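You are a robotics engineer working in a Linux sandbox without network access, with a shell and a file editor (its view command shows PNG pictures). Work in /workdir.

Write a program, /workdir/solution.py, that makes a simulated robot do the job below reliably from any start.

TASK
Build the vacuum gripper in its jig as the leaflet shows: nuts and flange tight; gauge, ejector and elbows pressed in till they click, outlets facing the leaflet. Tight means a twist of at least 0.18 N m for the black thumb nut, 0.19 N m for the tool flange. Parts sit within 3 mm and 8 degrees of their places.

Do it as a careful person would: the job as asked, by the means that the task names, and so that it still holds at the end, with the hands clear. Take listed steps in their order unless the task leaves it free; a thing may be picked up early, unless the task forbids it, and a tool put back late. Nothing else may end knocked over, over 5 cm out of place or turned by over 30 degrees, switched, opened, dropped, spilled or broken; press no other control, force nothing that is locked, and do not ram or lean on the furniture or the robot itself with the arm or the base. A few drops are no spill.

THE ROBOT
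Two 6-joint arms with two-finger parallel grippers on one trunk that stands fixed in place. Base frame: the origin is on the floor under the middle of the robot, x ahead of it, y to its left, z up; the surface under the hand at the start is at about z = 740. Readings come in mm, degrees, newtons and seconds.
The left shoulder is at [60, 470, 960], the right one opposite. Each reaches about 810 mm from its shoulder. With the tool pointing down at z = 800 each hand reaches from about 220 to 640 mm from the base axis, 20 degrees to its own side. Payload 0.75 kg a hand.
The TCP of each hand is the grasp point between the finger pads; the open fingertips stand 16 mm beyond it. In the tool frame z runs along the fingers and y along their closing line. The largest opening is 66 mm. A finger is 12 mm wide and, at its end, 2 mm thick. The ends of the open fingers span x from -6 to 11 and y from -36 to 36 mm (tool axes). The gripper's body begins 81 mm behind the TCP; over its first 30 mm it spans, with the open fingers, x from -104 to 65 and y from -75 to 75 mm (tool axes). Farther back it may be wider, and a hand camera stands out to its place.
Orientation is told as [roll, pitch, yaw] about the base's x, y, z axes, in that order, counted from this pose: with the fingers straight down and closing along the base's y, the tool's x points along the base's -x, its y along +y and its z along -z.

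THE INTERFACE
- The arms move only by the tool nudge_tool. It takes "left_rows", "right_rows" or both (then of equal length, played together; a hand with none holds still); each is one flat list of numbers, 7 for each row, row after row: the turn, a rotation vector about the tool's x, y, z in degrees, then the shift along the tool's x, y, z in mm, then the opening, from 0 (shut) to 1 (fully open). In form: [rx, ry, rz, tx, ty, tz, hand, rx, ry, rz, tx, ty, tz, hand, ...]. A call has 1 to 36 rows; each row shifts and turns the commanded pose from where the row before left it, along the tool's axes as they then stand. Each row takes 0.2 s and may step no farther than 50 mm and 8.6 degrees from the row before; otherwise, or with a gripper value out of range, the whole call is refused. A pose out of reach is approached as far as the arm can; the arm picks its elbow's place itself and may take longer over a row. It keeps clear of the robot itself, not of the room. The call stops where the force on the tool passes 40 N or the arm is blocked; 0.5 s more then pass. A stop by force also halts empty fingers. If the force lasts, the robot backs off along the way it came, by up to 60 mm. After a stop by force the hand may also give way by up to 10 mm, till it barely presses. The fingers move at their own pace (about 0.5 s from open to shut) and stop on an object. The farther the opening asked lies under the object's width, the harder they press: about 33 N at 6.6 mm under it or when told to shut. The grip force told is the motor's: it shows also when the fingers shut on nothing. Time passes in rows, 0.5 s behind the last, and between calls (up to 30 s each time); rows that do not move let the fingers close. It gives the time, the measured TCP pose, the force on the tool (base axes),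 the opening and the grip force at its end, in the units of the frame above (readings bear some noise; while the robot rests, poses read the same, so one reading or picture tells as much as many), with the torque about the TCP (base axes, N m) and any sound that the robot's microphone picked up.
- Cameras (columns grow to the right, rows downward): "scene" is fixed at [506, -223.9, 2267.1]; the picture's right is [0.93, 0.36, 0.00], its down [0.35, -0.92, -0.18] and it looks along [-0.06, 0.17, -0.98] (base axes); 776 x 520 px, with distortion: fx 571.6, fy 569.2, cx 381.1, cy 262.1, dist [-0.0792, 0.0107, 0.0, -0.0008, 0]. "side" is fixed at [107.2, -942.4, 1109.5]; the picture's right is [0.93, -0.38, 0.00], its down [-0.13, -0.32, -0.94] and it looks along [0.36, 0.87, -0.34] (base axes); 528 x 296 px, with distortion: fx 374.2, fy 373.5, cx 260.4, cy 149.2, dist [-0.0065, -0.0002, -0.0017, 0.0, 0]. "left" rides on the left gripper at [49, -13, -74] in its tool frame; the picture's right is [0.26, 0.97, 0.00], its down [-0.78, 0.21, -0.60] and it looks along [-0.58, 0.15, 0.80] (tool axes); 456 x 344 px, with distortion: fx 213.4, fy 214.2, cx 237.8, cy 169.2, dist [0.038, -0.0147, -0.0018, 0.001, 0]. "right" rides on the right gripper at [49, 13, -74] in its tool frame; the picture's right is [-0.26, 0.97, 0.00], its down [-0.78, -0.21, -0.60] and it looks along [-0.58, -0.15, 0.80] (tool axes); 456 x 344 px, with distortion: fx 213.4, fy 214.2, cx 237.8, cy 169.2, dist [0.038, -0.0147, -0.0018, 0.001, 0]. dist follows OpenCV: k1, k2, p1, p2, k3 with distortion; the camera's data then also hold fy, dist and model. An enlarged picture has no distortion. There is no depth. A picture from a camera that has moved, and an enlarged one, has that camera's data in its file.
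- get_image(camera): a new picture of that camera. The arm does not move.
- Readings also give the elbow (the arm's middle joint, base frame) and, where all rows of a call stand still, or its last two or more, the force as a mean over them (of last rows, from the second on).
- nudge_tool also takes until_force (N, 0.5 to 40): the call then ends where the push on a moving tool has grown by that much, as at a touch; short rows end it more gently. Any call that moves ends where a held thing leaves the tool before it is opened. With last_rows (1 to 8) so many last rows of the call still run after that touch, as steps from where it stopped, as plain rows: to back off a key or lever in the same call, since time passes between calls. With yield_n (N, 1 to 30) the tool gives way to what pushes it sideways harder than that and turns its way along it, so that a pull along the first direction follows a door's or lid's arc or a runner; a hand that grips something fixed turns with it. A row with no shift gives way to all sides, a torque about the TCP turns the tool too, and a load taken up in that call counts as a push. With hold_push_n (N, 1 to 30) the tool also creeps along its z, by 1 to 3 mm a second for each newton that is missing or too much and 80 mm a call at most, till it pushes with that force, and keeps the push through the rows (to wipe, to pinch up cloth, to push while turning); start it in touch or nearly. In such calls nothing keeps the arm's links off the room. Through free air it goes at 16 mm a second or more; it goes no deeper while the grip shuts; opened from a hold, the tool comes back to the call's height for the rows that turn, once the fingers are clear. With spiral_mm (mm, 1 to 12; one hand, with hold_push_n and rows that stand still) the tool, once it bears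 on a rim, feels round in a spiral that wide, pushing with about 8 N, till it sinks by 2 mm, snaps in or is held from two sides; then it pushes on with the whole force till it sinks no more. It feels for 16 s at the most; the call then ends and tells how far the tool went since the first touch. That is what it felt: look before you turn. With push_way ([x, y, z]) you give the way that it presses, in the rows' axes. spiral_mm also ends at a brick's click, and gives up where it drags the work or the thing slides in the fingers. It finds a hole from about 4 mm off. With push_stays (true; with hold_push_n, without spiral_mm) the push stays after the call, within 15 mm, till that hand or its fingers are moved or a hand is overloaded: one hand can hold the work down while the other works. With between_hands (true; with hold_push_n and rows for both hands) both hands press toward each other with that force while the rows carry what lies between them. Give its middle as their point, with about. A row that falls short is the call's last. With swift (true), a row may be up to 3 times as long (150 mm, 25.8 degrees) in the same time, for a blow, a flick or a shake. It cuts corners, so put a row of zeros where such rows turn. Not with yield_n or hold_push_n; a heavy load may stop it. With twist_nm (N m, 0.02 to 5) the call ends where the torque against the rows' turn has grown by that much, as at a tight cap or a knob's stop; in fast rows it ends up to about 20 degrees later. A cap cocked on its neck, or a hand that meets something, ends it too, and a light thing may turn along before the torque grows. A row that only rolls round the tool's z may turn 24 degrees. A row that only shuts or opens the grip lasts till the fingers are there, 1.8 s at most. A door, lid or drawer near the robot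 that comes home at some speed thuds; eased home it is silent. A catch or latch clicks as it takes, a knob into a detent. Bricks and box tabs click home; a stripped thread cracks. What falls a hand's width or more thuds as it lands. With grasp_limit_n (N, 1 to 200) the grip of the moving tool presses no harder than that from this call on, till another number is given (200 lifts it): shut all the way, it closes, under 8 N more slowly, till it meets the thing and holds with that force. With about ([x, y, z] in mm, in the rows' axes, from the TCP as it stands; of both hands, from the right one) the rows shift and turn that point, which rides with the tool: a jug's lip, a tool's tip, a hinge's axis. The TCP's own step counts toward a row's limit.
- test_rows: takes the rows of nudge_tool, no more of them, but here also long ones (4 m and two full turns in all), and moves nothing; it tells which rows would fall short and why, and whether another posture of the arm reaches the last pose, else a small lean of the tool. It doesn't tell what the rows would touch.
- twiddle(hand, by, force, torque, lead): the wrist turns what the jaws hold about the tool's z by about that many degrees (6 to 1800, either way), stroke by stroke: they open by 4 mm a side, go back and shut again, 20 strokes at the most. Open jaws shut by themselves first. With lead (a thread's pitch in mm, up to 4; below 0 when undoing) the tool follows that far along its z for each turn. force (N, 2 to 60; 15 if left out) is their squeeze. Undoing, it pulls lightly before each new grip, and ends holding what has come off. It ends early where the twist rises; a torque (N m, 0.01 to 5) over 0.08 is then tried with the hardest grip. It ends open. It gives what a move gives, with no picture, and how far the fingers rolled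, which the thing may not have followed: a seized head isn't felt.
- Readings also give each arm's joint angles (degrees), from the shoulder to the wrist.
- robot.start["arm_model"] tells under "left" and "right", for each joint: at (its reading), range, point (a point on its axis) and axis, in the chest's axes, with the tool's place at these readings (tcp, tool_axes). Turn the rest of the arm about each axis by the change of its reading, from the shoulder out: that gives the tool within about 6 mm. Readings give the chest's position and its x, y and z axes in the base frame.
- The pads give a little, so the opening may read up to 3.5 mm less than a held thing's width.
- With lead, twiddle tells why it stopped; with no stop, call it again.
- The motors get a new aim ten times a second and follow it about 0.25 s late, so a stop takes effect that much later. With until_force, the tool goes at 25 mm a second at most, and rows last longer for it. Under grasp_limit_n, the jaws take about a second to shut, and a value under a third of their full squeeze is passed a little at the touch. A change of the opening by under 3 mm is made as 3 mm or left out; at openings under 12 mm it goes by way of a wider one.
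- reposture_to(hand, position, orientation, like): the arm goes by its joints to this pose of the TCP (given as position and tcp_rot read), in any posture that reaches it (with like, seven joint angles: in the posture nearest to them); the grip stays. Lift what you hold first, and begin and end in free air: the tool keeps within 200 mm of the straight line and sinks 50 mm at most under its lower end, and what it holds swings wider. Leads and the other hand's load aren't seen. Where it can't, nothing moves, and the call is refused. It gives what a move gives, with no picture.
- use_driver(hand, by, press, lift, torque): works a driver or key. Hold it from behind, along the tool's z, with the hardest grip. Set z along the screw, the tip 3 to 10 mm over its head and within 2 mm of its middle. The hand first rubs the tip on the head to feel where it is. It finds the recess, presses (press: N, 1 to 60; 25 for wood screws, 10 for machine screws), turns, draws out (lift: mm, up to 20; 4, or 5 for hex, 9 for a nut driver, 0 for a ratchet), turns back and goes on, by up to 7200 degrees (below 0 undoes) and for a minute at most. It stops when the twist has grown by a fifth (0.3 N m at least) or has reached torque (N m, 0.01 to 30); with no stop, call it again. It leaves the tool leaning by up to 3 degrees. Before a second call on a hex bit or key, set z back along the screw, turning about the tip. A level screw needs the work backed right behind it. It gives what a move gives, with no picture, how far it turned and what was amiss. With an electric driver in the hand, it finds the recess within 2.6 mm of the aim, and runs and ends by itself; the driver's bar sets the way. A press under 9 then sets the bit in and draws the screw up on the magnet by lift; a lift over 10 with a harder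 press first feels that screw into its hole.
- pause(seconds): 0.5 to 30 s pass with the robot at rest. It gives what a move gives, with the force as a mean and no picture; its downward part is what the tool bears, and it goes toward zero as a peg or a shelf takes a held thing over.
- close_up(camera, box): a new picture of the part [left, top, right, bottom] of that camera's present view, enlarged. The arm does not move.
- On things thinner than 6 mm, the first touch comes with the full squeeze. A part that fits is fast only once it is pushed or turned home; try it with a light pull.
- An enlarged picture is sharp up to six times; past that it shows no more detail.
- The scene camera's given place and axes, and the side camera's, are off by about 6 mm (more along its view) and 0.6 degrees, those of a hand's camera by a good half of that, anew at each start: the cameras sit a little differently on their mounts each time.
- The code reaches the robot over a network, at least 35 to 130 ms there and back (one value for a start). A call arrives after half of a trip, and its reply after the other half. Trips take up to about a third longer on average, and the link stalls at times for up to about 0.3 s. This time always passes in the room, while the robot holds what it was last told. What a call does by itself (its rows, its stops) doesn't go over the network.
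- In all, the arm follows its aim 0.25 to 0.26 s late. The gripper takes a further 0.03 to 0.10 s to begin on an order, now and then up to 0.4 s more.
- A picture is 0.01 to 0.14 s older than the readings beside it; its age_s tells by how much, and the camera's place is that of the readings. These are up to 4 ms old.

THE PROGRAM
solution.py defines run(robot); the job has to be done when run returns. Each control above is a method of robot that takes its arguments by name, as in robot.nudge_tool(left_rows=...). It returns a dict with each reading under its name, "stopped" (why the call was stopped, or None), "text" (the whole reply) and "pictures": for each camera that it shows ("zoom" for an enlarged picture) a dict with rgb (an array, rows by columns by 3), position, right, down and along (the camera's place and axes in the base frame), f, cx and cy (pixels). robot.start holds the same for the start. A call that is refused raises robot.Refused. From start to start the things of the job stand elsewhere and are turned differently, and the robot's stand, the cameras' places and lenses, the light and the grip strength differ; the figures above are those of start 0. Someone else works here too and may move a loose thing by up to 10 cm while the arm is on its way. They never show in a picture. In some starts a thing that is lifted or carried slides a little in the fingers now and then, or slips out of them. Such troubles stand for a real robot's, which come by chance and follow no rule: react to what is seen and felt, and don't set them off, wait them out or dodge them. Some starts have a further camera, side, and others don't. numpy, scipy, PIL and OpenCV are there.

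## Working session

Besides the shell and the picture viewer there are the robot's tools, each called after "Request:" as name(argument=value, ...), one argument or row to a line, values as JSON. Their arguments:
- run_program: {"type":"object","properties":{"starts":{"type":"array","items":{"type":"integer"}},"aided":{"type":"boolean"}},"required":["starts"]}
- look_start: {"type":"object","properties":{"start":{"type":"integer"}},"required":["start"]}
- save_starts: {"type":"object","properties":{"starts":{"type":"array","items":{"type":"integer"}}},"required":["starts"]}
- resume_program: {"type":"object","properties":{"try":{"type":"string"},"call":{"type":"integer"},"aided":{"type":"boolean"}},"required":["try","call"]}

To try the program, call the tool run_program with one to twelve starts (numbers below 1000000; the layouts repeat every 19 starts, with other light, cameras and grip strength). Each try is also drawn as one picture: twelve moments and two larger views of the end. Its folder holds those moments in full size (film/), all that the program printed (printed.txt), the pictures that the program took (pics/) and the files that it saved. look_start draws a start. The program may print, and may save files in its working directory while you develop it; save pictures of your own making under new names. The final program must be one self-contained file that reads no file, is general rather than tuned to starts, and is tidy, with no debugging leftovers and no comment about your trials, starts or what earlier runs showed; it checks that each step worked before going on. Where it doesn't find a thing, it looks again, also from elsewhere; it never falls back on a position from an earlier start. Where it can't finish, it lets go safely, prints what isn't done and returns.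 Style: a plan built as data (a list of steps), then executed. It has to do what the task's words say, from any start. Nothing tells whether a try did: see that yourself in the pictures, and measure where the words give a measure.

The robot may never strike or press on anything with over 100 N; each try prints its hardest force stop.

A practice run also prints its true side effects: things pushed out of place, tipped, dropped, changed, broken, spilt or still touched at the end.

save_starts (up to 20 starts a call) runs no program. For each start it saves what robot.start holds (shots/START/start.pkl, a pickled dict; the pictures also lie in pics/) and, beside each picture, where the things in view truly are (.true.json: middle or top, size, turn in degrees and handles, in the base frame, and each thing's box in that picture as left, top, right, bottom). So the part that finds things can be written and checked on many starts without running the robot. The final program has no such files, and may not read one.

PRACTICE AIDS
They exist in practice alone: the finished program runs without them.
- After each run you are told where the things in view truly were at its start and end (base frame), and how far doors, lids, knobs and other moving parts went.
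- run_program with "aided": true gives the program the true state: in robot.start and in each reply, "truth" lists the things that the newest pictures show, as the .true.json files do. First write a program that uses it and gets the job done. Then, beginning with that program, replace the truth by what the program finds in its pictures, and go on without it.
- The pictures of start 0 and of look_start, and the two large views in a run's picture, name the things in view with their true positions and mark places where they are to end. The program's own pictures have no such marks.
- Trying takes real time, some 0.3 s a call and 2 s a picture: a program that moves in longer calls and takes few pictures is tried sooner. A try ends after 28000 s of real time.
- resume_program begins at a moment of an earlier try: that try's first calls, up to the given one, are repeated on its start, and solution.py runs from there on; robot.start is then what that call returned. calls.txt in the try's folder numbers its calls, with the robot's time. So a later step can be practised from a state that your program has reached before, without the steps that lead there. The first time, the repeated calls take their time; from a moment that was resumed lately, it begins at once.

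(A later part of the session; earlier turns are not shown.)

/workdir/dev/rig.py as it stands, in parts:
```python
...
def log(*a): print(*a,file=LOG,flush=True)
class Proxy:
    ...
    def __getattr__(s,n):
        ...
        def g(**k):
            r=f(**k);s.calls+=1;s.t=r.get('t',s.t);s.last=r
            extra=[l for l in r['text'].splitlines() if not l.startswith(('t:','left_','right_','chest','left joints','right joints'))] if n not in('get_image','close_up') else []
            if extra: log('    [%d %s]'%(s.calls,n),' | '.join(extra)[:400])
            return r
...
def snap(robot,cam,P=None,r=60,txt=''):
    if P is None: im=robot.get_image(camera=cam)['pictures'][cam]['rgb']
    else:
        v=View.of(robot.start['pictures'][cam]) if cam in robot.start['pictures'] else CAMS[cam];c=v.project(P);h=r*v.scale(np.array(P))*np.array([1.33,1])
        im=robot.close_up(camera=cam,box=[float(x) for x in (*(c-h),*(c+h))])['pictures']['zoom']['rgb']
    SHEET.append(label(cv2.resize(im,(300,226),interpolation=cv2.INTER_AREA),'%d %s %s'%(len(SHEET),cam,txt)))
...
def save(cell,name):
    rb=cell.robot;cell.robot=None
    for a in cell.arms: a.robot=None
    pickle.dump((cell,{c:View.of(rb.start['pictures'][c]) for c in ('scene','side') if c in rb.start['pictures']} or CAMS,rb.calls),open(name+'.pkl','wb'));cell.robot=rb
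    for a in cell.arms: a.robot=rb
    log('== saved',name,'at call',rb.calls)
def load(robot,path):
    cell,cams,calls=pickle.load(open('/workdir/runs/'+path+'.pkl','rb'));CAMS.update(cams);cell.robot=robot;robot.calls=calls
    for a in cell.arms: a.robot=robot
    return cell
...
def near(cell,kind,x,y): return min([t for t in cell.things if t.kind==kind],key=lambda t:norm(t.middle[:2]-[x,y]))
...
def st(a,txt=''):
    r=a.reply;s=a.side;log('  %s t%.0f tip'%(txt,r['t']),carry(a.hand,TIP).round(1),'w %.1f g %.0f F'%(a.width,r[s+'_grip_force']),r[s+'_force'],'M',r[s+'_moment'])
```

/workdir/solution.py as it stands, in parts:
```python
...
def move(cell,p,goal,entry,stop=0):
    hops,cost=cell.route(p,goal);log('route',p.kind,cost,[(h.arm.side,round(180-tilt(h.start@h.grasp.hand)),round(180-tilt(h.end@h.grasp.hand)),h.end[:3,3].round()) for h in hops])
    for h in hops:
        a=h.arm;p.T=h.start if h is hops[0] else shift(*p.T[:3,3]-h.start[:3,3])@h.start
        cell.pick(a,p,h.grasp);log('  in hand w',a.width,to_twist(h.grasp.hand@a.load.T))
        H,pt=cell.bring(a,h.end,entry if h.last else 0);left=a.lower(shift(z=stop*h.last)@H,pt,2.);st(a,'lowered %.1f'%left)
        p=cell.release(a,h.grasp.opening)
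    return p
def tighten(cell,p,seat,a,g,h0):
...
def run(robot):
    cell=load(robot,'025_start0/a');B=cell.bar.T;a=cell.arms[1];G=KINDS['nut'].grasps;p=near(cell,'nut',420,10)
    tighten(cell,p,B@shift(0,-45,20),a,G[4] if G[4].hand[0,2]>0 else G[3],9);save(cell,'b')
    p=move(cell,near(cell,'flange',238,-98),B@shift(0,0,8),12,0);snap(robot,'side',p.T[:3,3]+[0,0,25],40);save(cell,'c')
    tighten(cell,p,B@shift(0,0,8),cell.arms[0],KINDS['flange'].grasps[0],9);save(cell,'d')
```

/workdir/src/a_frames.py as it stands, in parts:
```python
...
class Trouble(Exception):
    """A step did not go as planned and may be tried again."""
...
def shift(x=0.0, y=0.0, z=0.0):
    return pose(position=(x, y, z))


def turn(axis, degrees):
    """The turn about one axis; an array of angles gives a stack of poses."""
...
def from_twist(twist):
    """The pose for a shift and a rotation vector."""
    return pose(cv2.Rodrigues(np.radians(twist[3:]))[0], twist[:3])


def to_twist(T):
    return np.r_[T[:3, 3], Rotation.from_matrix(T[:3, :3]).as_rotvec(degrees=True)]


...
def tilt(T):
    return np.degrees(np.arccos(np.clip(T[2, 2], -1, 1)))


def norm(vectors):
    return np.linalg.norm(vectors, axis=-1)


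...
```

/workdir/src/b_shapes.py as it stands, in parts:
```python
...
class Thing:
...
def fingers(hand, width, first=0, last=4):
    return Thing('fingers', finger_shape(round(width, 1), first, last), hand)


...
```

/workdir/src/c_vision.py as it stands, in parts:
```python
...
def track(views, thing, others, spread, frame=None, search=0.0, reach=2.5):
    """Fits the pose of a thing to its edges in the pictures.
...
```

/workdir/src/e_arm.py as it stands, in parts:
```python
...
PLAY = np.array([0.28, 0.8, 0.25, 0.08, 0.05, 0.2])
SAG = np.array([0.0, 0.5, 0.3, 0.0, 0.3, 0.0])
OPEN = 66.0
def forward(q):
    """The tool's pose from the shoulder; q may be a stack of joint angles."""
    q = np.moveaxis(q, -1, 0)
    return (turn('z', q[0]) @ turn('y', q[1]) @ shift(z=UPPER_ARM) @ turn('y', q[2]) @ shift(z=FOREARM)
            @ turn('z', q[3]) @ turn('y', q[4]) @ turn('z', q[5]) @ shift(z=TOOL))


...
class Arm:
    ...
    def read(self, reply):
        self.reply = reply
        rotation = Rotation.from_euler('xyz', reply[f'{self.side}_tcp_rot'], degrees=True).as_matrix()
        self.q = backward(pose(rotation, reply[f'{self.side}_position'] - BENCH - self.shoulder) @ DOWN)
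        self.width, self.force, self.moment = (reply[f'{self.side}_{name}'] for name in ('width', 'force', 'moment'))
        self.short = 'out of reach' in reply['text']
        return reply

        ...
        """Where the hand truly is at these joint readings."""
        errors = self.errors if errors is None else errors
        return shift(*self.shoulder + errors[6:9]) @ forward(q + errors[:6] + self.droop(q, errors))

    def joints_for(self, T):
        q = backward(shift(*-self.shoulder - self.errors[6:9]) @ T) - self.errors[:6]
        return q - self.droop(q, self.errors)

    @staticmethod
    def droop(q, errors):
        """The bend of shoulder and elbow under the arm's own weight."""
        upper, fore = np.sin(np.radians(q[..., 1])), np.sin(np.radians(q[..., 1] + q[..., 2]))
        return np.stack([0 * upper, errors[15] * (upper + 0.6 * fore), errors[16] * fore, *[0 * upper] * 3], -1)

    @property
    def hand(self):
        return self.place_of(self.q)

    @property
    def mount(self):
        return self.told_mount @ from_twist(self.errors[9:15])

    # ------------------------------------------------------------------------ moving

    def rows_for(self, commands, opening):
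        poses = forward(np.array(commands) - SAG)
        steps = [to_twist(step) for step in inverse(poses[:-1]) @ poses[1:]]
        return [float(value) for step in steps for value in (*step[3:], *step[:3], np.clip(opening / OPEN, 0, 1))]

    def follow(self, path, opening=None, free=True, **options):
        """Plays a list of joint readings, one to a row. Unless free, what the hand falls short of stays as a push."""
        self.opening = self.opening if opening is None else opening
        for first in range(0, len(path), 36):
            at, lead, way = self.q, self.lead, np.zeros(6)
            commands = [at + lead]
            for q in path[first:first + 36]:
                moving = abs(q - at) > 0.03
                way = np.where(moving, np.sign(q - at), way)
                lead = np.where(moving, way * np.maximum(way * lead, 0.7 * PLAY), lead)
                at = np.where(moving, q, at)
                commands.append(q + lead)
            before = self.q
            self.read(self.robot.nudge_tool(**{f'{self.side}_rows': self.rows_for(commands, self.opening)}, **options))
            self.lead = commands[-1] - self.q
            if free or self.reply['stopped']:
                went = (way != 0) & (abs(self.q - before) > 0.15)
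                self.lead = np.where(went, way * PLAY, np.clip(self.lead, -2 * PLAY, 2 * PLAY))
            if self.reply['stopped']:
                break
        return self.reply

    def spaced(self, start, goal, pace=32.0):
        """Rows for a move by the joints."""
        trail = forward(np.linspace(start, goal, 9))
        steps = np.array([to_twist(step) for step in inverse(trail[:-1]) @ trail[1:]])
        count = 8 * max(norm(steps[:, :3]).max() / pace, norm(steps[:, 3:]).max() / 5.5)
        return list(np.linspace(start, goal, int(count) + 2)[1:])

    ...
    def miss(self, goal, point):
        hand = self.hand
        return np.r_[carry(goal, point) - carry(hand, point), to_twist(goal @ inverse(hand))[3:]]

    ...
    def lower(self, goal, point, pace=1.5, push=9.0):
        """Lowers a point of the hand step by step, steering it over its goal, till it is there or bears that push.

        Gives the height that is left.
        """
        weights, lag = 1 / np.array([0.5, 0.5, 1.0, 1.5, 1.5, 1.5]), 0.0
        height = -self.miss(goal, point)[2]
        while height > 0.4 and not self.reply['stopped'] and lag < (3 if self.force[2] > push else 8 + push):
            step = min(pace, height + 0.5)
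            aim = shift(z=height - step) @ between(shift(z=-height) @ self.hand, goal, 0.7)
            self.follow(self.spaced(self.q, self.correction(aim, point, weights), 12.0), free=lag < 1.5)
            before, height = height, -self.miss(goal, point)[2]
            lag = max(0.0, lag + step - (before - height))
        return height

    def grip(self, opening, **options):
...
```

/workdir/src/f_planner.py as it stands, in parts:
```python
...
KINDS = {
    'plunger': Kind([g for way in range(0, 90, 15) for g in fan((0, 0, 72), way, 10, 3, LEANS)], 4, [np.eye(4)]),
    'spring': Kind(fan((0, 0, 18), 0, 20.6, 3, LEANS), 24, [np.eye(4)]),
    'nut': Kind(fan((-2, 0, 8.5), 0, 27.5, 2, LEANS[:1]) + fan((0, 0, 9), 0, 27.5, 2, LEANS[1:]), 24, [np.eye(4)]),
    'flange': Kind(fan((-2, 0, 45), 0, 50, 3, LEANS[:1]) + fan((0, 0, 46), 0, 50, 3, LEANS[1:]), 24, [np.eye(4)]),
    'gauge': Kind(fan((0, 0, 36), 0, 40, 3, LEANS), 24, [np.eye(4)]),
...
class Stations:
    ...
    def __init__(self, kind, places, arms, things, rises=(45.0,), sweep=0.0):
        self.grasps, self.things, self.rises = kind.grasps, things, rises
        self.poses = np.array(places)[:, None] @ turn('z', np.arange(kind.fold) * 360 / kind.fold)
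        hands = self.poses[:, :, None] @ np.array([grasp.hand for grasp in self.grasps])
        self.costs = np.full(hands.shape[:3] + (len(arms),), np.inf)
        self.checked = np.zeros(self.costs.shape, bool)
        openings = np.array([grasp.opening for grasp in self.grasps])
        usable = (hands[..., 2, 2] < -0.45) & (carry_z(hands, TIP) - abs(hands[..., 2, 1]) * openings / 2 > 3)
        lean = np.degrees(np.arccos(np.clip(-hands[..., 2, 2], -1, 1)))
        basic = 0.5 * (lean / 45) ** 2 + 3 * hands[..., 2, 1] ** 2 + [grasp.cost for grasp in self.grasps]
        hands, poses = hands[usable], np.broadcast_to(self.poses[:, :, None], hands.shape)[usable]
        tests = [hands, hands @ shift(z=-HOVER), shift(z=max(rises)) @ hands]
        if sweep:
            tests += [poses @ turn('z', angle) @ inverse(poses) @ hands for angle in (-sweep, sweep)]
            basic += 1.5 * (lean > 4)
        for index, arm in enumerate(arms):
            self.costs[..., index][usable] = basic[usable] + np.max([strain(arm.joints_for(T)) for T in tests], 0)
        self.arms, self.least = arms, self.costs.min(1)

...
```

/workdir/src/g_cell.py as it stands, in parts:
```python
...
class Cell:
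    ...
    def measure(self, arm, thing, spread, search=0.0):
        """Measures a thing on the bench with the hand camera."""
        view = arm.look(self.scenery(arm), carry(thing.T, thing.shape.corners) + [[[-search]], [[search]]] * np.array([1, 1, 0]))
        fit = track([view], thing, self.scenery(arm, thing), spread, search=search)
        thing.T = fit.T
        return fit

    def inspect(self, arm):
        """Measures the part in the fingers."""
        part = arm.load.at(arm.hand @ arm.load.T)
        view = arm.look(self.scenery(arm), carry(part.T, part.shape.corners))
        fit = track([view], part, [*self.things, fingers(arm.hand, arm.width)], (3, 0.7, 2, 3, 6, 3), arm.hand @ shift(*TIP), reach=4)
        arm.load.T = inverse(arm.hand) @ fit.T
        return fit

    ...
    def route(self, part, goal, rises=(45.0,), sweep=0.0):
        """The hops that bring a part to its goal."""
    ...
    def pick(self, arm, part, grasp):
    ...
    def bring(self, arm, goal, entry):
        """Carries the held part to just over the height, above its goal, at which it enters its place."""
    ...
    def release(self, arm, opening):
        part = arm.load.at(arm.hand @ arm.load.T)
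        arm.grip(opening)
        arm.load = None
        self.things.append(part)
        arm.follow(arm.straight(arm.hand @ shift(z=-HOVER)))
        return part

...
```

```bash
cd /workdir; cut -c1-200 runs/026_start0/out.txt
```

```text
yaws (np.float64(135.0), np.float64(-30.0))
  #0 track nut share 0.75 n 332 moved [-1.7  0.1  1.5  0.1 -0.7  0. ]
off seat [-1.58  0.07 10.47]
   regrip w 26.4 [ 0.75  0.06  2.93 -0.09 -1.03 -0.03] [-4.6, -3.8, -0.1] [0.1, -0.03, -0.03]
stroke 165 [ 1.77 -1.35  3.61 -0.33 -0.23  0.  ] [-6.4, -14.0, 0.3] [0.39, -0.1, 0.22]
   regrip w 26.7 [-0.36 -0.82  2.11 -0.34 -0.23 -0.01] [2.5, 2.6, 1.4] [0.1, 0.0, -0.06]
stroke 329 [ 3.98 -1.51  1.52 -0.1  -0.59 -0.  ] [-7.5, -15.6, -5.2] [0.4, -0.29, 0.21]
   regrip w 26.1 [ 0.68 -0.38 -2.03  0.01  0.13 -0.31] [-2.0, -1.4, 0.4] [0.18, -0.1, -0.05]
stroke 494 [-0.13 -0.84 -1.25 -0.37 -0.1   0.  ] [-8.1, -16.3, -0.2] [0.2, -0.21, 0.2]
   regrip w 26.7 [ 0.25  1.04  0.86  0.21 -0.2  -0.16] [-12.9, -11.6, 0.1] [0.25, -0.07, 0.03]
stroke 658 [ 3.91 -1.54  0.95 -0.22 -0.41 -0.  ] [-6.7, -14.2, -2.3] [0.46, -0.09, 0.21]
   regrip w 26.4 [-0.38 -0.35  1.22 -0.42 -0.57  0.01] [-3.2, -3.5, 1.1] [-0.28, 0.18, -0.03]
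stroke 822 [ 1.01 -1.27  1.77 -0.44 -0.05  0.  ] [-8.6, -16.4, -1.8] [0.23, -0.11, 0.19]
   regrip w 26.7 [ 0.35 -0.08 -3.12 -0.27 -0.16 -0.11] [4.9, 4.2, 0.4] [-0.08, 0.12, -0.05]
stroke 987 [-0.23 -1.05 -2.01 -0.43  0.17  0.  ] [-8.2, -15.0, 1.4] [0.04, -0.04, 0.15]
   regrip w 26.4 [ 0.58  0.93  1.04 -0.09 -0.76 -0.14] [-6.5, -4.7, -0.4] [0.07, 0.02, 0.1]
stroke 1151 [ 2.22 -1.55  1.69 -0.28 -0.14  0.  ] [-6.5, -13.3, -3.5] [0.23, -0.04, 0.14]
   regrip w 26.7 [ 0.33  0.04  0.07 -0.08 -0.62 -0.  ] [0.3, 1.5, -0.2] [-0.03, 0.09, -0.08]
stroke 1315 [ 0.62 -1.12  0.82 -0.64  0.18  0.  ] [-6.8, -11.7, 0.3] [0.28, -0.19, 0.18]
   regrip w 26.4 [-0.19 -0.23  0.87  0.36  0.21 -0.28] [-7.2, -7.8, -1.2] [0.27, -0.14, 0.02]
stroke 1480 [ 1.6  -1.22  1.43 -0.57 -0.09  0.  ] [-6.5, -14.4, 0.3] [0.34, -0.13, 0.19]
   regrip w 26.7 [-0.42  0.16  0.55  0.07 -0.08  0.02] [14.9, 16.1, -0.2] [-0.27, 0.09, -0.04]
stroke 1644 [ 3.03 -1.87  0.53 -0.26 -0.49 -0.  ] [-7.6, -14.3, 0.7] [0.43, -0.07, 0.17]
   regrip w 26.4 [-0.87 -0.23 -0.52 -0.63 -0.65 -0.05] [-12.9, -11.6, -0.7] [0.2, -0.19, 0.0]
stroke 1809 [ 0.44 -1.46  0.45 -0.35  0.13  0.  ] [-8.0, -14.5, 0.0] [0.1, -0.16, 0.13]
   regrip w 26.7 [ 0.46 -0.66 -0.02  0.01 -0.01 -0.24] [-4.7, -4.5, -0.1] [0.21, -0.1, -0.04]
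stroke 1974 [ 1.3  -1.52  0.55 -0.09 -0.36 -0.  ] [-8.6, -16.9, 0.4] [0.28, -0.22, 0.14]
   regrip w 26.4 [-0.09 -0.19  0.03 -0.08 -0.63 -0.1 ] [-13.6, -12.6, -0.1] [0.26, -0.16, 0.02]
stroke 2138 [ 0.82 -1.51  0.66 -0.07 -0.14 -0.  ] [-9.0, -16.7, -0.6] [0.18, 0.04, 0.12]
   regrip w 26.7 [-0.93 -0.76  0.05 -0.08 -0.49 -0.37] [2.2, 1.8, 3.3] [-0.22, 0.08, -0.01]
    [682 nudge_tool] stopped in row 11 (right hand): the torque grew by the amount asked; the commanded pose is now the measured one
stroke 2186 [ 1.18  0.13  0.17 -0.78  0.6   0.  ] [-6.4, -6.8, -3.4] [-0.01, -0.18, -0.25]
   small 86.2 [ 0.67  0.44  0.24  0.15  0.01 -0.  ] [-5.0, -6.3, -1.1] [0.01, 0.01, 0.27]
   small 83.0 [ 0.16  0.37  0.32  0.39 -0.21  0.  ] [8.5, 10.6, -4.5] [-0.08, 0.09, 0.23]
   small 80.3 [ 0.21 -0.03  0.38 -0.14  0.04  0.  ] [9.0, 10.5, -3.4] [-0.11, 0.19, 0.22]
   small 77.4 [ 0.23 -0.16  0.39  0.13  0.09 -0.  ] [9.3, 9.9, -4.8] [-0.05, 0.18, 0.33]
   small 74.6 [ 0.17 -0.23  0.35 -0.03  0.04  0.  ] [10.0, 9.5, -4.4] [-0.05, 0.11, 0.39]
   small 71.6 [ 0.19 -0.24  0.33 -0.07  0.06  0.  ] [10.1, 11.7, -3.7] [-0.11, 0.1, 0.39]
   small 68.5 [-0.04 -0.51  0.22 -0.07  0.18  0.  ] [9.4, 10.8, -3.8] [-0.1, 0.1, 0.45]
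total 2205.3485491313613
  #1 track nut share 0.88 n 333 moved [-0.3  0.4  0.9  0.4  0.4 -0. ]
== saved b at call 693
route flange 0.06696933239884566 [('left', 12, 11, array([421.,  56.,  77.]))]
  #3 track flange share 1.00 n 175 moved [ 0.4 -0.6 -1.9 -0.   0.1  0.8]
  #4 track flange share 0.95 n 151 moved [ 0.9 -0.4  0.4 -0.5 -1.1  0.9]
  in hand w 48.6 [ 0.75  0.39  1.88  0.24 -1.    0.82]
  #5 track flange share 0.94 n 124 moved [ 0.5  0.4 -0.   0.5 -1.9 -0.9]
  lowered 4.6 t1088 tip [423.1  55.8 122.5] w 48.6 g 33 F [-1.7, -0.8, 9.4] M [0.34, -0.03, -0.11]
== saved c at call 730
yaws (np.float64(110.0), np.float64(-210.0))
  #7 track flange share 0.83 n 143 moved [-1.2 -0.6 -4.  -2.5 -0.1 -0. ]
off seat [-1.11 -1.74  5.05]
   regrip w 47.7 [-0.57  0.47 -0.63 -0.31  0.24  0.26] [1.9, -2.5, 0.1] [-0.09, -0.05, 0.07]
stroke 320 [-1.41 -0.46  0.3  -0.48 -0.04  0.  ] [-4.7, 6.1, 0.6] [-0.13, 0.04, 0.15]
   regrip w 48.0 [-0.36 -0.72  0.47 -0.38 -0.44  0.05] [-7.3, 8.6, -0.9] [-0.09, -0.11, 0.07]
Traceback (most recent call last):
  File "/workdir/dev/rig.py", line 44, in run
    try: f(Proxy(robot))
         ~^^^^^^^^^^^^^^
  File "solution.py", line 26, in run
    tighten(cell,p,B@shift(0,0,8),cell.arms[0],KINDS['flange'].grasps[0],9);save(cell,'d')
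    ~~~~~~~^^^^^^^^^^^^^^^^^^^^^^^^^^^^^^^^^^^^^^^^^^^^^^^^^^^^^^^^^^^^^^^^
  File "solution.py", line 19, in tighten
    tot=cell.screw(a,g,seat,h0,yaws);log('total',tot);a.grip(g.opening);a.follow(a.straight(a.hand@shift(z=-55)))
  File "/workdir/src/g_cell.py", line 152, in screw
    stopped = swing(yaw, last, lambda s: rise, twist_nm=0.12)['stopped']
              ~~~~~^^^^^^^^^^^^^^^^^^^^^^^^^^^^^^^^^^^^^^^^^^
  File "/workdir/src/g_cell.py", line 138, in swing
    return arm.follow([arm.q + [0, 0, 0, 0, 0, (start - end) * s] for s in steps[1:]], free=False, **options)
           ~~~~~~~~~~^^^^^^^^^^^^^^^^^^^^^^^^^^^^^^^^^^^^^^^^^^^^^^^^^^^^^^^^^^^^^^^^^^^^^^^^^^^^^^^^^^^^^^^^
  File "/workdir/src/e_arm.py", line 102, in follow
    self.read(self.robot.nudge_tool(**{f'{self.side}_rows': self.rows_for(commands, self.opening)}, **options))
              ~~~~~~~~~~~~~~~~~~~~~^^^^^^^^^^^^^^^^^^^^^^^^^^^^^^^^^^^^^^^^^^^^^^^^^^^^^^^^^^^^^^^^^^^^^^^^^^^
  File "/workdir/dev/rig.py", line 11, in g
    r=f(**k);s.calls+=1;s.t=r.get('t',s.t);s.last=r
Refused: row 1 steps farther than a row can; nothing moved
```

View /workdir/runs/026_start0/sheet0.png

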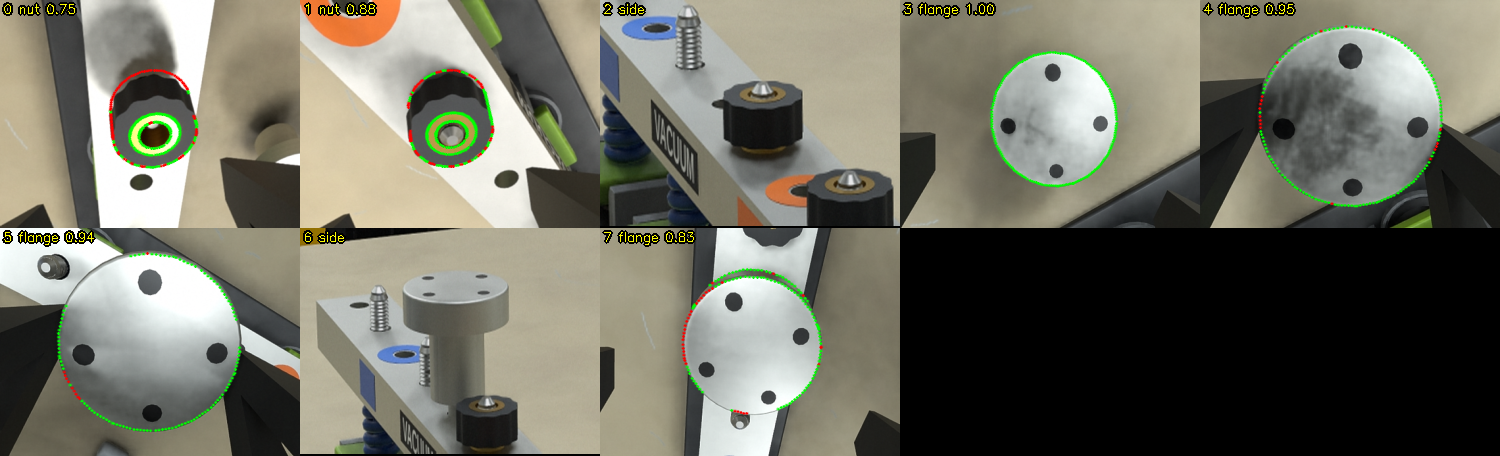

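```bash
cd /workdir; python3 - <<'EOF'
p='/workdir/src/e_arm.py';s=open(p).read()
old=s[s.index("    def rows_for("):s.index("    def spaced(")]
new='''    @staticmethod
    def rows_for(commands, opening):
        """The rows between these commanded joint angles; a step that is too long for one row is split."""
        poses, rows = forward(np.array(commands) - SAG), []
        for step in inverse(poses[:-1]) @ poses[1:]:
            twist = to_twist(step)
            count = int(max(norm(twist[:3]) / 49.0, norm(twist[3:]) / 8.5)) + 1
            for k in range(count):
                part = to_twist(inverse(from_twist(twist * k / count)) @ from_twist(twist * (k + 1) / count))
                rows += [*part[3:], *part[:3], np.clip(opening / OPEN, 0, 1)]
        return [float(value) for value in rows]

    def follow(self, path, opening=None, free=True, **options):
        """Plays a list of joint readings, one to a row. Unless free, what the hand falls short of stays as a push."""
        self.opening = self.opening if opening is None else opening
        for first in range(0, len(path), 32):
            at, lead, way = self.q, self.lead, np.zeros(6)
            commands = [at + lead]
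            for q in path[first:first + 32]:
                moving = abs(q - at) > 0.03
                way = np.where(moving, np.sign(q - at), way)
                lead = np.where(moving, way * np.maximum(way * lead, 0.7 * PLAY), lead)
                at = np.where(moving, q, at)
                commands.append(q + lead)
            before = self.q
            self.read(self.robot.nudge_tool(**{f'{self.side}_rows': self.rows_for(commands, self.opening)}, **options))
            self.lead = commands[-1] - self.q
            if free or self.reply['stopped']:
                went = (way != 0) & (abs(self.q - before) > 0.15)
                self.lead = np.where(went, way * PLAY, np.clip(self.lead, -2 * PLAY, 2 * PLAY))
            if self.reply['stopped']:
                break
        return self.reply

'''
s=s.replace(old,new);open(p,'w').write(s)
p='/workdir/solution.py';s=open(p).read()
i=s.index("    cell=load")
s=s[:i]+"""    cell=load(robot,'026_start0/c');B=cell.bar.T;G=KINDS['nut'].grasps;p=near(cell,'flange',420,50)
    tighten(cell,p,B@shift(0,0,8),cell.arms[0],KINDS['flange'].grasps[0],5);save(cell,'d')
    for u,x,y in ((45,603,-379),(135,546,-378)):
        p=move(cell,near(cell,'nut',x,y),B@shift(0,u,20),17,9);tighten(cell,p,B@shift(0,u,20),cell.arms[0],G[0],9)
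    save(cell,'e')
"""
open(p,'w').write(s)
EOF
```

```text
(no output)
```

Request:
resume_program(
  try="026_start0",
  call=730,
)

```text
start 0: the program ran to its end; ended at 1797 s after 334 calls; force stops 1, the hardest at 41 N; side effects: none; picture: runs/027_start0/film.png
truly, at the start (base frame, mm): suction plunger middle [691.0, 283.0, 788.0], turned -151.0 degrees; blue spring middle [530.0, 293.0, 756.0], turned -170.0 degrees; suction plunger middle [437.0, 322.0, 788.0], turned 93.0 degrees; blue spring middle [430.0, 544.0, 756.0], turned 105.0 degrees; suction plunger middle [317.0, 191.0, 788.0], turned 164.0 degrees; blue spring middle [313.0, 358.0, 756.0], turned 104.0 degrees; suction plunger middle [258.0, 477.0, 788.0], turned -143.0 degrees; blue spring middle [539.0, 496.0, 756.0], turned -169.0 degrees; vacuum bar middle [542.0, 51.0, 750.0], turned -87.0 degrees; black thumb nut middle [603.0, -385.0, 747.0], turned -18.0 degrees; black thumb nut middle [546.0, -385.0, 747.0], turned -170.0 degrees; black thumb nut middle [238.0, -98.0, 747.0], turned -14.0 degrees; black thumb nut middle [329.0, -146.0, 747.0], turned 163.0 degrees; tool flange middle [323.0, 95.0, 766.0], turned 61.0 degrees; vacuum gauge middle [261.0, -397.0, 763.0], turned 18.0 degrees; vacuum ejector middle [485.0, -184.0, 750.0], turned -41.0 degrees
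truly, at the end (base frame, mm): suction plunger middle [420.0, 5.0, 797.0], turned 89.0 degrees; blue spring middle [420.0, 185.0, 792.0], turned 22.0 degrees; suction plunger middle [420.0, 186.0, 796.0], turned 88.0 degrees; blue spring middle [420.0, 95.0, 792.0], turned 66.0 degrees; suction plunger middle [420.0, 95.0, 796.0], turned 179.0 degrees; blue spring middle [420.0, 5.0, 792.0], turned -176.0 degrees; suction plunger middle [421.0, -86.0, 796.0], turned -1.0 degrees; blue spring middle [420.0, -85.0, 792.0], turned -98.0 degrees; vacuum bar middle [420.0, 50.0, 818.0], turned -90.0 degrees; black thumb nut middle [294.0, -17.0, 747.0], turned -88.0 degrees; black thumb nut middle [300.0, 69.0, 747.0], turned 79.0 degrees; black thumb nut middle [420.0, 5.0, 835.0], turned 175.0 degrees; black thumb nut middle [421.0, -86.0, 835.0], turned -59.0 degrees; tool flange middle [420.0, 50.0, 842.0], turned -56.0 degrees; vacuum gauge middle [261.0, -397.0, 763.0], turned 18.0 degrees; vacuum ejector middle [485.0, -184.0, 750.0], turned -41.0 degrees
```

```bash
cd /workdir; cut -c1-200 runs/027_start0/out.txt | grep -v "regrip w 26\|^stroke.*xx" | head -120
```

```text
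yaws (np.float64(110.0), np.float64(-210.0))
  #0 track flange share 0.86 n 144 moved [-1.1 -0.6 -0.3 -2.2 -0.3  0. ]
off seat [-1.01 -1.56  4.74]
   regrip w 48.3 [-0.32  0.17  1.08 -0.15 -0.13 -0.17] [2.7, -2.5, 5.5] [0.19, 0.09, -0.11]
stroke 320 [-1.7  -0.66  2.2  -0.09 -0.18 -0.  ] [0.8, 1.7, -0.3] [0.04, -0.05, 0.18]
   regrip w 48.3 [ 0.39 -0.53 -0.24 -0.1  -0.22 -0.35] [-0.6, 0.6, -0.3] [-0.19, -0.06, -0.08]
stroke 640 [ 0.79 -1.55  0.06 -0.29 -0.36  0.  ] [-4.8, 6.4, -3.9] [-0.05, -0.13, 0.22]
   regrip w 48.6 [-0.72  0.07 -0.37  0.15 -0.02 -0.41] [2.0, -3.2, -0.5] [0.01, 0.1, 0.05]
stroke 961 [-2.32 -0.63  1.02 -0.02 -0.07 -0.  ] [1.9, -3.6, 1.2] [0.05, 0.12, 0.13]
   regrip w 48.3 [-0.6  -0.48  0.16 -0.34 -0.21 -0.06] [-9.0, 10.2, 0.0] [-0.15, -0.15, 0.1]
stroke 1280 [-0.62 -1.33  1.17 -0.33 -0.23  0.  ] [3.4, -2.7, -6.0] [-0.06, -0.18, 0.17]
   regrip w 48.3 [-0.24  0.21 -0.14  0.3  -0.19 -0.17] [4.5, -5.3, 4.5] [0.05, 0.22, -0.17]
    [771 nudge_tool] stopped in row 21 (left hand): the torque grew by the amount asked; the commanded pose is now the measured one
stroke 1425 [ 1.27 -2.81  0.28 -0.36 -0.39  0.  ] [-0.4, 1.7, 0.7] [0.04, -0.07, -0.36]
   small -35.8 [ 1.25 -2.93  0.27 -0.37 -0.36  0.  ] [-5.5, 5.5, -2.0] [0.08, -0.2, 0.37]
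   small -38.8 [ 1.14 -2.96  0.28 -0.37 -0.4   0.  ] [0.8, -2.5, 0.5] [0.4, -0.08, 0.37]
   small -41.9 [ 0.91 -2.97  0.29 -0.3  -0.37 -0.  ] [1.4, -2.1, 1.9] [0.43, -0.1, 0.41]
total 1432.5287923729852
  #1 track flange share 0.91 n 130 moved [-0.3  1.2 -1.6 -0.6  2.  -0. ]
== saved d at call 778
route nut 2.6734324043509123 [('right', 0, 0, array([285.,   0.,   0.])), ('left', 0, 1, array([422., 101.,  89.]))]
  #3 track nut share 0.80 n 314 moved [-1.4  1.2  1.3  0.2  0.1 -3.2]
  #4 track nut share 0.82 n 278 moved [ 0.4 -1.2  1.7  1.3 -0.3  0.1]
  in hand w 26.4 [-0.53 -0.   -0.4  -0.84 -1.46  0.23]
  #5 track nut share 0.85 n 279 moved [-0.1 -0.1  0.2  0.   0.3  0.1]
  lowered 12.5 t1268 tip [284.5   0.4  19.3] w 26.4 g 33 F [0.0, -7.0, 16.1] M [-0.08, 0.18, 0.07]
  #6 track nut share 0.28 n 302 moved [ 0.  -7.   0.2  0.1  0.   0.4]
  #7 track nut share 0.16 n 62 moved [ 2.   2.7  0.1  4.  -4.2  1.4]
  in hand w 0.0 [ 5.26  0.33  1.39 -0.41 -6.23  1.17]
  #8 track nut share 0.00 n 0 moved [ 0. -0.  0. -0. -0.  0.]
  lowered -0.5 t1320 tip [419.1  92.8 102.9] w 0.0 g 18 F [1.5, -2.7, 2.3] M [0.04, 0.06, 0.01]
yaws (np.float64(295.0), np.float64(240.0))
  #9 track nut share 0.09 n 318 moved [ 1.7 -5.8 -3.7 -4.1 -2.1 -0. ]
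off seat [ 1.96 -6.29  5.35]
   regrip w 0.0 [-2.97 -1.99 -0.74  0.3   0.08 -0.21] [2.2, -0.6, 6.1] [0.19, 0.07, 0.0]
stroke 55 [-0.7  -0.39  1.    0.03 -0.36  0.  ] [1.7, -1.7, 2.4] [0.09, 0.04, 0.12]
   regrip w 0.0 [ 0.66  1.56 -2.39 -0.05  0.37  0.26] [2.3, -3.5, -2.6] [0.06, 0.06, 0.04]
stroke 109 [-1.69  2.94 -3.87  0.35  0.64  0.  ] [-1.4, 1.4, -2.9] [-0.11, 0.0, 0.12]
   regrip w 6.6 [-0.8  -1.91  1.86 -0.3   0.22 -0.11] [1.4, -0.1, 6.0] [0.13, -0.01, -0.14]
    [871 nudge_tool] stopped in row 8 (left hand): the torque grew by the amount asked; the commanded pose is now the measured one
stroke 156 [ 2.35 -0.45  1.45 -0.21 -0.67  0.  ] [1.7, -2.2, 1.5] [0.03, 0.0, -0.11]
   small 247.4 [ 2.73 -0.78  1.44 -0.3  -0.73  0.  ] [-3.9, 4.1, 0.3] [-0.22, 0.08, 0.38]
   small 245.2 [ 2.7  -0.97  1.51 -0.18 -0.96  0.  ] [0.1, -2.2, 3.8] [-0.37, 0.23, 0.64]
total 159.16933634073177
  #10 track nut share 0.00 n 0 moved [0. 0. 0. 0. 0. 0.]
route nut 2.4885418571443396 [('right', 56, 55, array([421., 191.,  88.]))]
  #12 track nut share 0.87 n 346 moved [-0.8  0.8  2.1 -0.1 -0.2  2.2]
  #13 track nut share 0.43 n 139 moved [-0.5  5.4 -0.4 -1.   1.7  0. ]
  in hand w 26.7 [ 5.37 -0.38 -0.02  1.86  0.6   0.15]
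  #14 track nut share 0.57 n 325 moved [ 1.4  1.7 -0.2  2.3 -1.1  0.1]
  lowered 7.9 t1410 tip [417.2 188.1 113.5] w 26.7 g 33 F [3.6, 8.8, 4.7] M [-0.02, -0.08, -0.01]
yaws (np.float64(125.0), np.float64(-200.0))
  #15 track nut share 0.22 n 313 moved [ -0.7   0.8 -10.4  -1.3  -0.1   0. ]
off seat [-0.65  0.64 -1.4 ]
    [926 nudge_tool] stops so far: 1, the hardest at 41 N | stopped in row 1 (left hand): the force on the tool passed its limit at 41 N (the readings are from after the stop); the commanded pose is n
    [927 nudge_tool] stops so far: 1, the hardest at 41 N
    [928 nudge_tool] stops so far: 1, the hardest at 41 N
   regrip w 0.0 [-4.56  2.01 -7.82  0.92  1.21 -0.19] [2.1, -0.3, 4.5] [0.0, 0.09, -0.04]
    [929 nudge_tool] stops so far: 1, the hardest at 41 N
    [930 nudge_tool] stops so far: 1, the hardest at 41 N
stroke 325 [ -5.21   2.05 -11.72   1.09   1.38   0.01] [3.7, -2.2, -4.0] [0.06, 0.11, 0.04]
    [931 nudge_tool] stops so far: 1, the hardest at 41 N
    [932 nudge_tool] stops so far: 1, the hardest at 41 N
    [933 nudge_tool] stops so far: 1, the hardest at 41 N
    [934 nudge_tool] stops so far: 1, the hardest at 41 N
    [935 nudge_tool] stops so far: 1, the hardest at 41 N
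    [936 nudge_tool] stops so far: 1, the hardest at 41 N
    [937 nudge_tool] stops so far: 1, the hardest at 41 N
    [938 nudge_tool] stops so far: 1, the hardest at 41 N
    [939 nudge_tool] stops so far: 1, the hardest at 41 N
    [940 nudge_tool] stops so far: 1, the hardest at 41 N
    [941 nudge_tool] stops so far: 1, the hardest at 41 N
   regrip w 0.0 [ 1.4   3.87 -1.34 -0.44 -0.29  0.33] [0.2, -0.8, 3.3] [0.0, 0.05, -0.1]
    [942 nudge_tool] stops so far: 1, the hardest at 41 N
    [943 nudge_tool] stops so far: 1, the hardest at 41 N
stroke 650 [-0.79  3.26 -5.8  -0.05  0.43 -0.  ] [4.5, -2.4, -2.4] [0.05, 0.13, 0.09]
    [944 nudge_tool] stops so far: 1, the hardest at 41 N
    [945 nudge_tool] stops so far: 1, the hardest at 41 N
    [946 nudge_tool] stops so far: 1, the hardest at 41 N
    [947 nudge_tool] stops so far: 1, the hardest at 41 N
    [948 nudge_tool] stops so far: 1, the hardest at 41 N
    [949 nudge_tool] stops so far: 1, the hardest at 41 N
    [950 nudge_tool] stops so far: 1, the hardest at 41 N
    [951 nudge_tool] stops so far: 1, the hardest at 41 N
   regrip w 6.6 [-0.52 -0.32 -0.7  -0.28  0.53  0.02] [-0.6, 0.4, 4.6] [0.07, 0.08, 0.03]
    [952 nudge_tool] stops so far: 1, the hardest at 41 N
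    [953 nudge_tool] stops so far: 1, the hardest at 41 N | stopped in row 12 (left hand): the held thing left the tool; the commanded pose is now the measured one
stroke 975 [-2.28 -2.59 -4.33 -0.14  0.73 -0.  ] [-3.2, 3.6, 0.2] [0.0, -0.11, -0.04]
    [954 nudge_tool] stops so far: 1, the hardest at 41 N
   small -202.3 [-2.46 -2.33 -4.32 -0.04  0.76 -0.  ] [-1.1, 0.9, -0.1] [0.05, 0.1, 0.12]
    [955 nudge_tool] stops so far: 1, the hardest at 41 N
   small -205.5 [-2.8  -2.38 -4.35 -0.11  0.9  -0.  ] [-1.2, 1.3, 0.1] [-0.09, -0.04, 0.14]
    [956 nudge_tool] stops so far: 1, the hardest at 41 N
   small -208.4 [-3.02 -2.35 -4.58 -0.18  0.98 -0.  ] [1.1, -1.0, 0.5] [0.06, 0.02, 0.08]
    [957 nudge_tool] stops so far: 1, the hardest at 41 N
   small -211.4 [-3.04 -1.54 -4.63  0.06  0.98 -0.  ] [3.2, -2.7, -0.5] [0.02, 0.12, 0.13]
    [958 nudge_tool] stops so far: 1, the hardest at 41 N
   small -213.9 [-3.14 -1.94 -4.55 -0.03  0.98 -0.  ] [3.0, -2.1, -0.3] [-0.08, -0.03, 0.1]
    [959 nudge_tool] left hand out of reach, approached as far as the arm can: row 1 (row 1: joint 6 at its end (1 is at the shoulder); short by 2.0 mm and 3.0 degrees) | stops so far: 1, the hardest 
   small -214.3 [-2.86 -1.64 -4.63 -0.23  1.22 -0.01] [2.7, -1.6, 0.0] [-0.05, 0.02, 0.11]
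    [960 nudge_tool] stops so far: 1, the hardest at 41 N
   small -214.7 [-2.52 -1.05 -4.47 -0.4   1.32 -0.01] [-0.2, 0.1, -0.9] [-0.07, -0.05, 0.12]
    [961 nudge_tool] stops so far: 1, the hardest at 41 N
   small -215.1 [-2.09 -0.37 -4.62 -0.56  1.42 -0.01] [0.5, 0.6, -1.4] [-0.09, -0.06, 0.12]
    [962 nudge_tool] stops so far: 1, the hardest at 41 N
    [963 nudge_tool] stops so far: 1, the hardest at 41 N
    [964 nudge_tool] stops so far: 1, the hardest at 41 N
    [965 nudge_tool] stops so far: 1, the hardest at 41 N
    [966 nudge_tool] stops so far: 1, the hardest at 41 N
    [967 nudge_tool] stops so far: 1, the hardest at 41 N
    [968 nudge_tool] stops so far: 1, the hardest at 41 N
    [969 nudge_tool] stops so far: 1, the hardest at 41 N
    [970 nudge_tool] stops so far: 1, the hardest at 41 N
    [971 nudge_tool] stops so far: 1, the hardest at 41 N
    [972 nudge_tool] stops so far: 1, the hardest at 41 N
    [973 nudge_tool] stops so far: 1, the hardest at 41 N
    [974 nudge_tool] stops so far: 1, the hardest at 41 N
   regrip w 6.6 [ 0.12 -0.6  -1.99 -0.11 -0.09  0.1 ] [0.4, -3.6, 15.4] [-0.03, 0.01, 0.01]
    [975 nudge_tool] stops so far: 1, the hardest at 41 N
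    [976 nudge_tool] stops so far: 1, the hardest at 41 N | stopped in row 9 (left hand): the held thing left the tool; the commanded pose is now the measured one
```

View /workdir/runs/027_start0/sheet0.png

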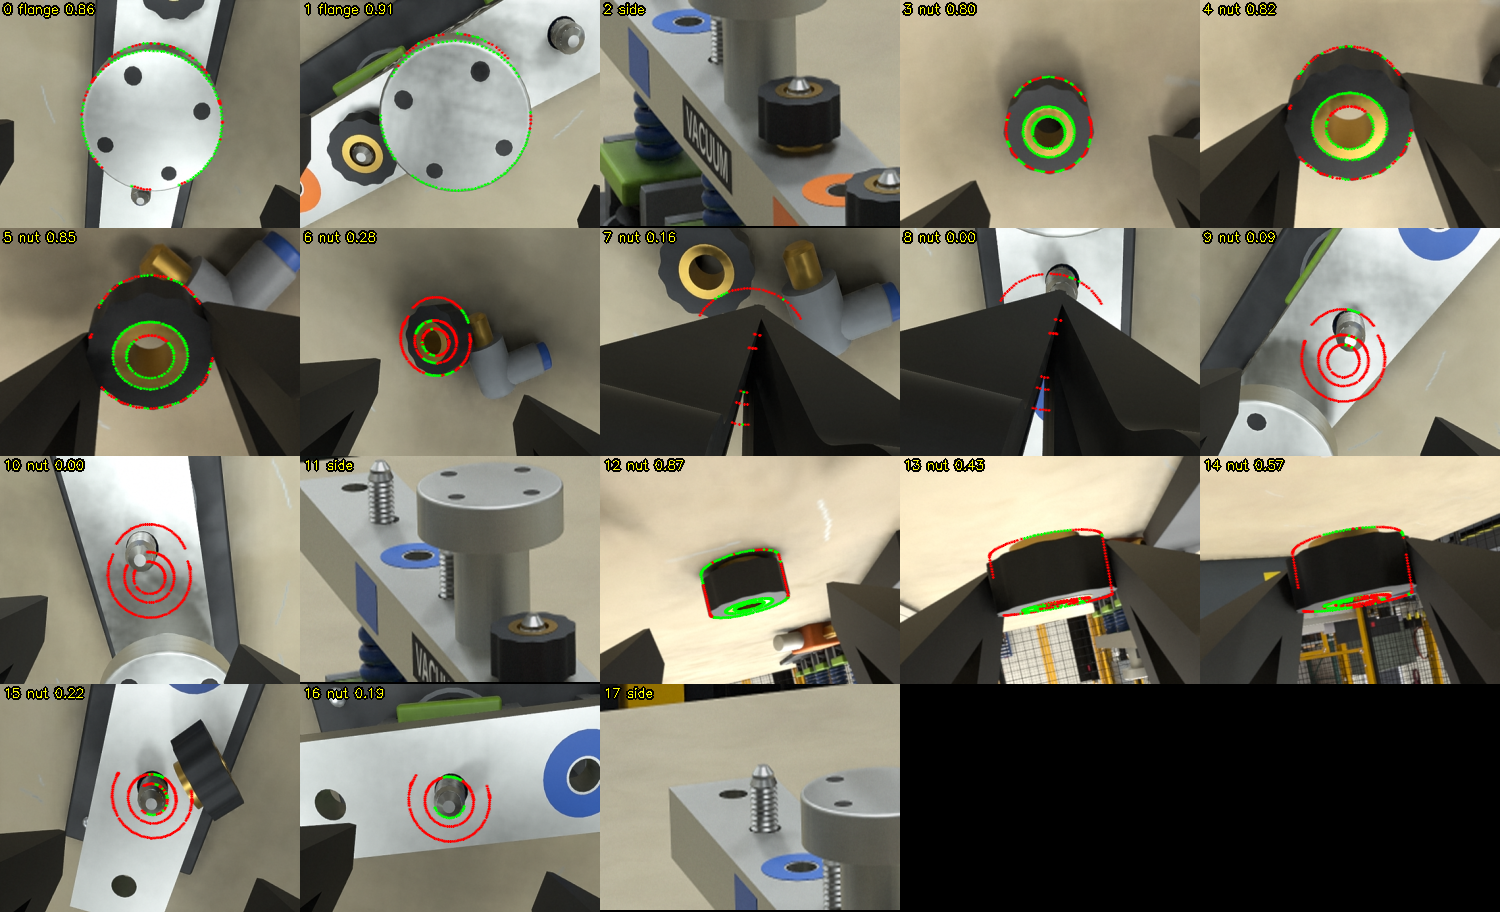

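```bash
cd /workdir
python3 - <<'EOF'
p='/workdir/src/f_planner.py';s=open(p).read()
s=s.replace("""        basic = 0.5 * (lean / 45) ** 2 + 3 * hands[..., 2, 1] ** 2 + [grasp.cost for grasp in self.grasps]
""","""        gaze = np.degrees(np.arccos(np.clip(0.5 * hands[..., 2, 0] - 0.86 * hands[..., 2, 2], -1, 1)))
        basic = 0.5 * (lean / 45) ** 2 + 3 * hands[..., 2, 1] ** 2 + (np.maximum(gaze - 55, 0) / 25) ** 2
        basic += [grasp.cost for grasp in self.grasps]
""")
open(p,'w').write(s)
p='/workdir/src/g_cell.py';s=open(p).read()
old=s[s.index("        fit = track([view], part, [*self.things, fingers"):s.index("        arm.load.T = inverse(arm.hand) @ fit.T")]
s=s.replace(old,"""        others, frame = [*self.things, fingers(arm.hand, arm.width)], arm.hand @ shift(*TIP)
        fit = track([view], part, others, (1.2, 0.5, 1.0, 1.0, 1.5, 1.0), frame)
        if fit.share < 0.7:
            slid = track([view], part, others, (5, 0.7, 5, 3, 10, 3), frame, search=10, reach=4)
            fit = slid if slid.share > fit.share + 0.1 else fit
""")
open(p,'w').write(s)
p='/workdir/src/e_arm.py';s=open(p).read()
s=s.replace("""            lag = max(0.0, lag + step - (before - height))
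""","""            lag = max(0.0, lag + step - (before - height))
            TRACE_(self, height, lag, goal, point)
""")
s+="\n\nTRACE_ = lambda *a: None\n"
open(p,'w').write(s)
p='/workdir/dev/rig.py';s=open(p).read()
s=s.replace("'right joints'))]","'right joints','stops so far'))]")
open(p,'w').write(s)
EOF
cat > solution.py <<'EOF'
import sys; sys.path.insert(0,'/workdir/dev')
from rig import *
dv.LOG_=log
def tr(a,h,lag,goal,pt): log('     h %.1f lag %.1f'%(h,lag),a.miss(goal,pt),a.force,a.moment,'w',a.width)
def move(cell,p,goal,entry,stop=0,push=0):
    hops,cost=cell.route(p,goal);log('route',p.kind,cost,[(h.arm.side,KINDS[p.kind].grasps.index(h.grasp),round(180-tilt(h.start@h.grasp.hand)),round(180-tilt(h.end@h.grasp.hand)),h.end[:3,3].round()) for h in hops])
    for h in hops:
        a=h.arm;p.T=h.start if h is hops[0] else shift(*p.T[:3,3]-h.start[:3,3])@h.start
        cell.pick(a,p,h.grasp);log('  in hand w',a.width,to_twist(h.grasp.hand@a.load.T))
        if a.width<5: raise Trouble('empty')
        H,pt=cell.bring(a,h.end,entry if h.last else 0)
        if h.last: save(cell,p.kind+'_over');dv.TRACE_=tr
        left=a.lower(shift(z=stop*h.last)@H,pt,2.);st(a,'lowered %.1f'%left)
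        if h.last:
            snap(cell.robot,'side',goal[:3,3]+[0,0,25],40);cell.inspect(a)
            left=a.lower(shift(z=-3)@H,pt,1.5,push=26);st(a,'pushed %.1f'%left);snap(cell.robot,'side',goal[:3,3]+[0,0,25],40);cell.inspect(a)
            dv.TRACE_=lambda *a:None
            a.follow([a.q]);a.lead*=0
        p=cell.release(a,h.grasp.opening)
    p.T=goal;cell.measure(a,p,(2,2,3,2,2,5),4);snap(cell.robot,'side',goal[:3,3]+[0,0,25],40)
    return p
@guarded
def run(robot):
    cell=load(robot,'027_start0/d');B=cell.bar.T
    cell.things+=[Thing('elbow',SHAPES['elbow'],shift(310.5,-482.2,9)@turn('x',90)),Thing('nut',SHAPES['flange'],shift(275,12,0))]
    move(cell,near(cell,'ejector',400,0),B@shift(0,-90,8),12);save(cell,'ej')
EOF
```

```text
(no output)
```

Request:
resume_program(
  try="027_start0",
  call=778,
)

```text
start 0: the program ran to its end; ended at 1227 s after 0 calls; force stops 0; side effects: none; picture: runs/028_start0/film.png
truly, at the start (base frame, mm): suction plunger middle [691.0, 283.0, 788.0], turned -151.0 degrees; blue spring middle [530.0, 293.0, 756.0], turned -170.0 degrees; suction plunger middle [437.0, 322.0, 788.0], turned 93.0 degrees; blue spring middle [430.0, 544.0, 756.0], turned 105.0 degrees; suction plunger middle [317.0, 191.0, 788.0], turned 164.0 degrees; blue spring middle [313.0, 358.0, 756.0], turned 104.0 degrees; suction plunger middle [258.0, 477.0, 788.0], turned -143.0 degrees; blue spring middle [539.0, 496.0, 756.0], turned -169.0 degrees; vacuum bar middle [542.0, 51.0, 750.0], turned -87.0 degrees; black thumb nut middle [603.0, -385.0, 747.0], turned -18.0 degrees; black thumb nut middle [546.0, -385.0, 747.0], turned -170.0 degrees; black thumb nut middle [238.0, -98.0, 747.0], turned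 -14.0 degrees; black thumb nut middle [329.0, -146.0, 747.0], turned 163.0 degrees; tool flange middle [323.0, 95.0, 766.0], turned 61.0 degrees; vacuum gauge middle [261.0, -397.0, 763.0], turned 18.0 degrees; vacuum ejector middle [485.0, -184.0, 750.0], turned -41.0 degrees
truly, at the end (base frame, mm): suction plunger middle [419.0, 5.0, 797.0], turned 88.0 degrees; blue spring middle [420.0, 186.0, 792.0], turned 23.0 degrees; suction plunger middle [420.0, 185.0, 796.0], turned 89.0 degrees; blue spring middle [421.0, 96.0, 792.0], turned 66.0 degrees; suction plunger middle [420.0, 95.0, 796.0], turned -180.0 degrees; blue spring middle [419.0, 5.0, 792.0], turned -177.0 degrees; suction plunger middle [419.0, -86.0, 796.0], turned -1.0 degrees; blue spring middle [419.0, -85.0, 792.0], turned -98.0 degrees; vacuum bar middle [419.0, 49.0, 818.0], turned -90.0 degrees; black thumb nut middle [603.0, -385.0, 747.0], turned -18.0 degrees; black thumb nut middle [546.0, -385.0, 747.0], turned -170.0 degrees; black thumb nut middle [419.0, 5.0, 835.0], turned 175.0 degrees; black thumb nut middle [419.0, -86.0, 835.0], turned -60.0 degrees; tool flange middle [419.0, 49.0, 842.0], turned -54.0 degrees; vacuum gauge middle [261.0, -397.0, 763.0], turned 18.0 degrees; vacuum ejector middle [485.0, -184.0, 750.0], turned -41.0 degrees
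EXC
```

```bash
cd /workdir; cut -c1-200 runs/028_start0/out.txt
```

```text
route ejector inf []
Traceback (most recent call last):
  File "/workdir/dev/rig.py", line 44, in run
    try: f(Proxy(robot))
         ~^^^^^^^^^^^^^^
  File "solution.py", line 26, in run
    move(cell,near(cell,'ejector',400,0),B@shift(0,-90,8),12);save(cell,'ej')
    ~~~~^^^^^^^^^^^^^^^^^^^^^^^^^^^^^^^^^^^^^^^^^^^^^^^^^^^^^
  File "solution.py", line 20, in move
    p.T=goal;cell.measure(a,p,(2,2,3,2,2,5),4);snap(cell.robot,'side',goal[:3,3]+[0,0,25],40)
                          ^
UnboundLocalError: cannot access local variable 'a' where it is not associated with a value
```

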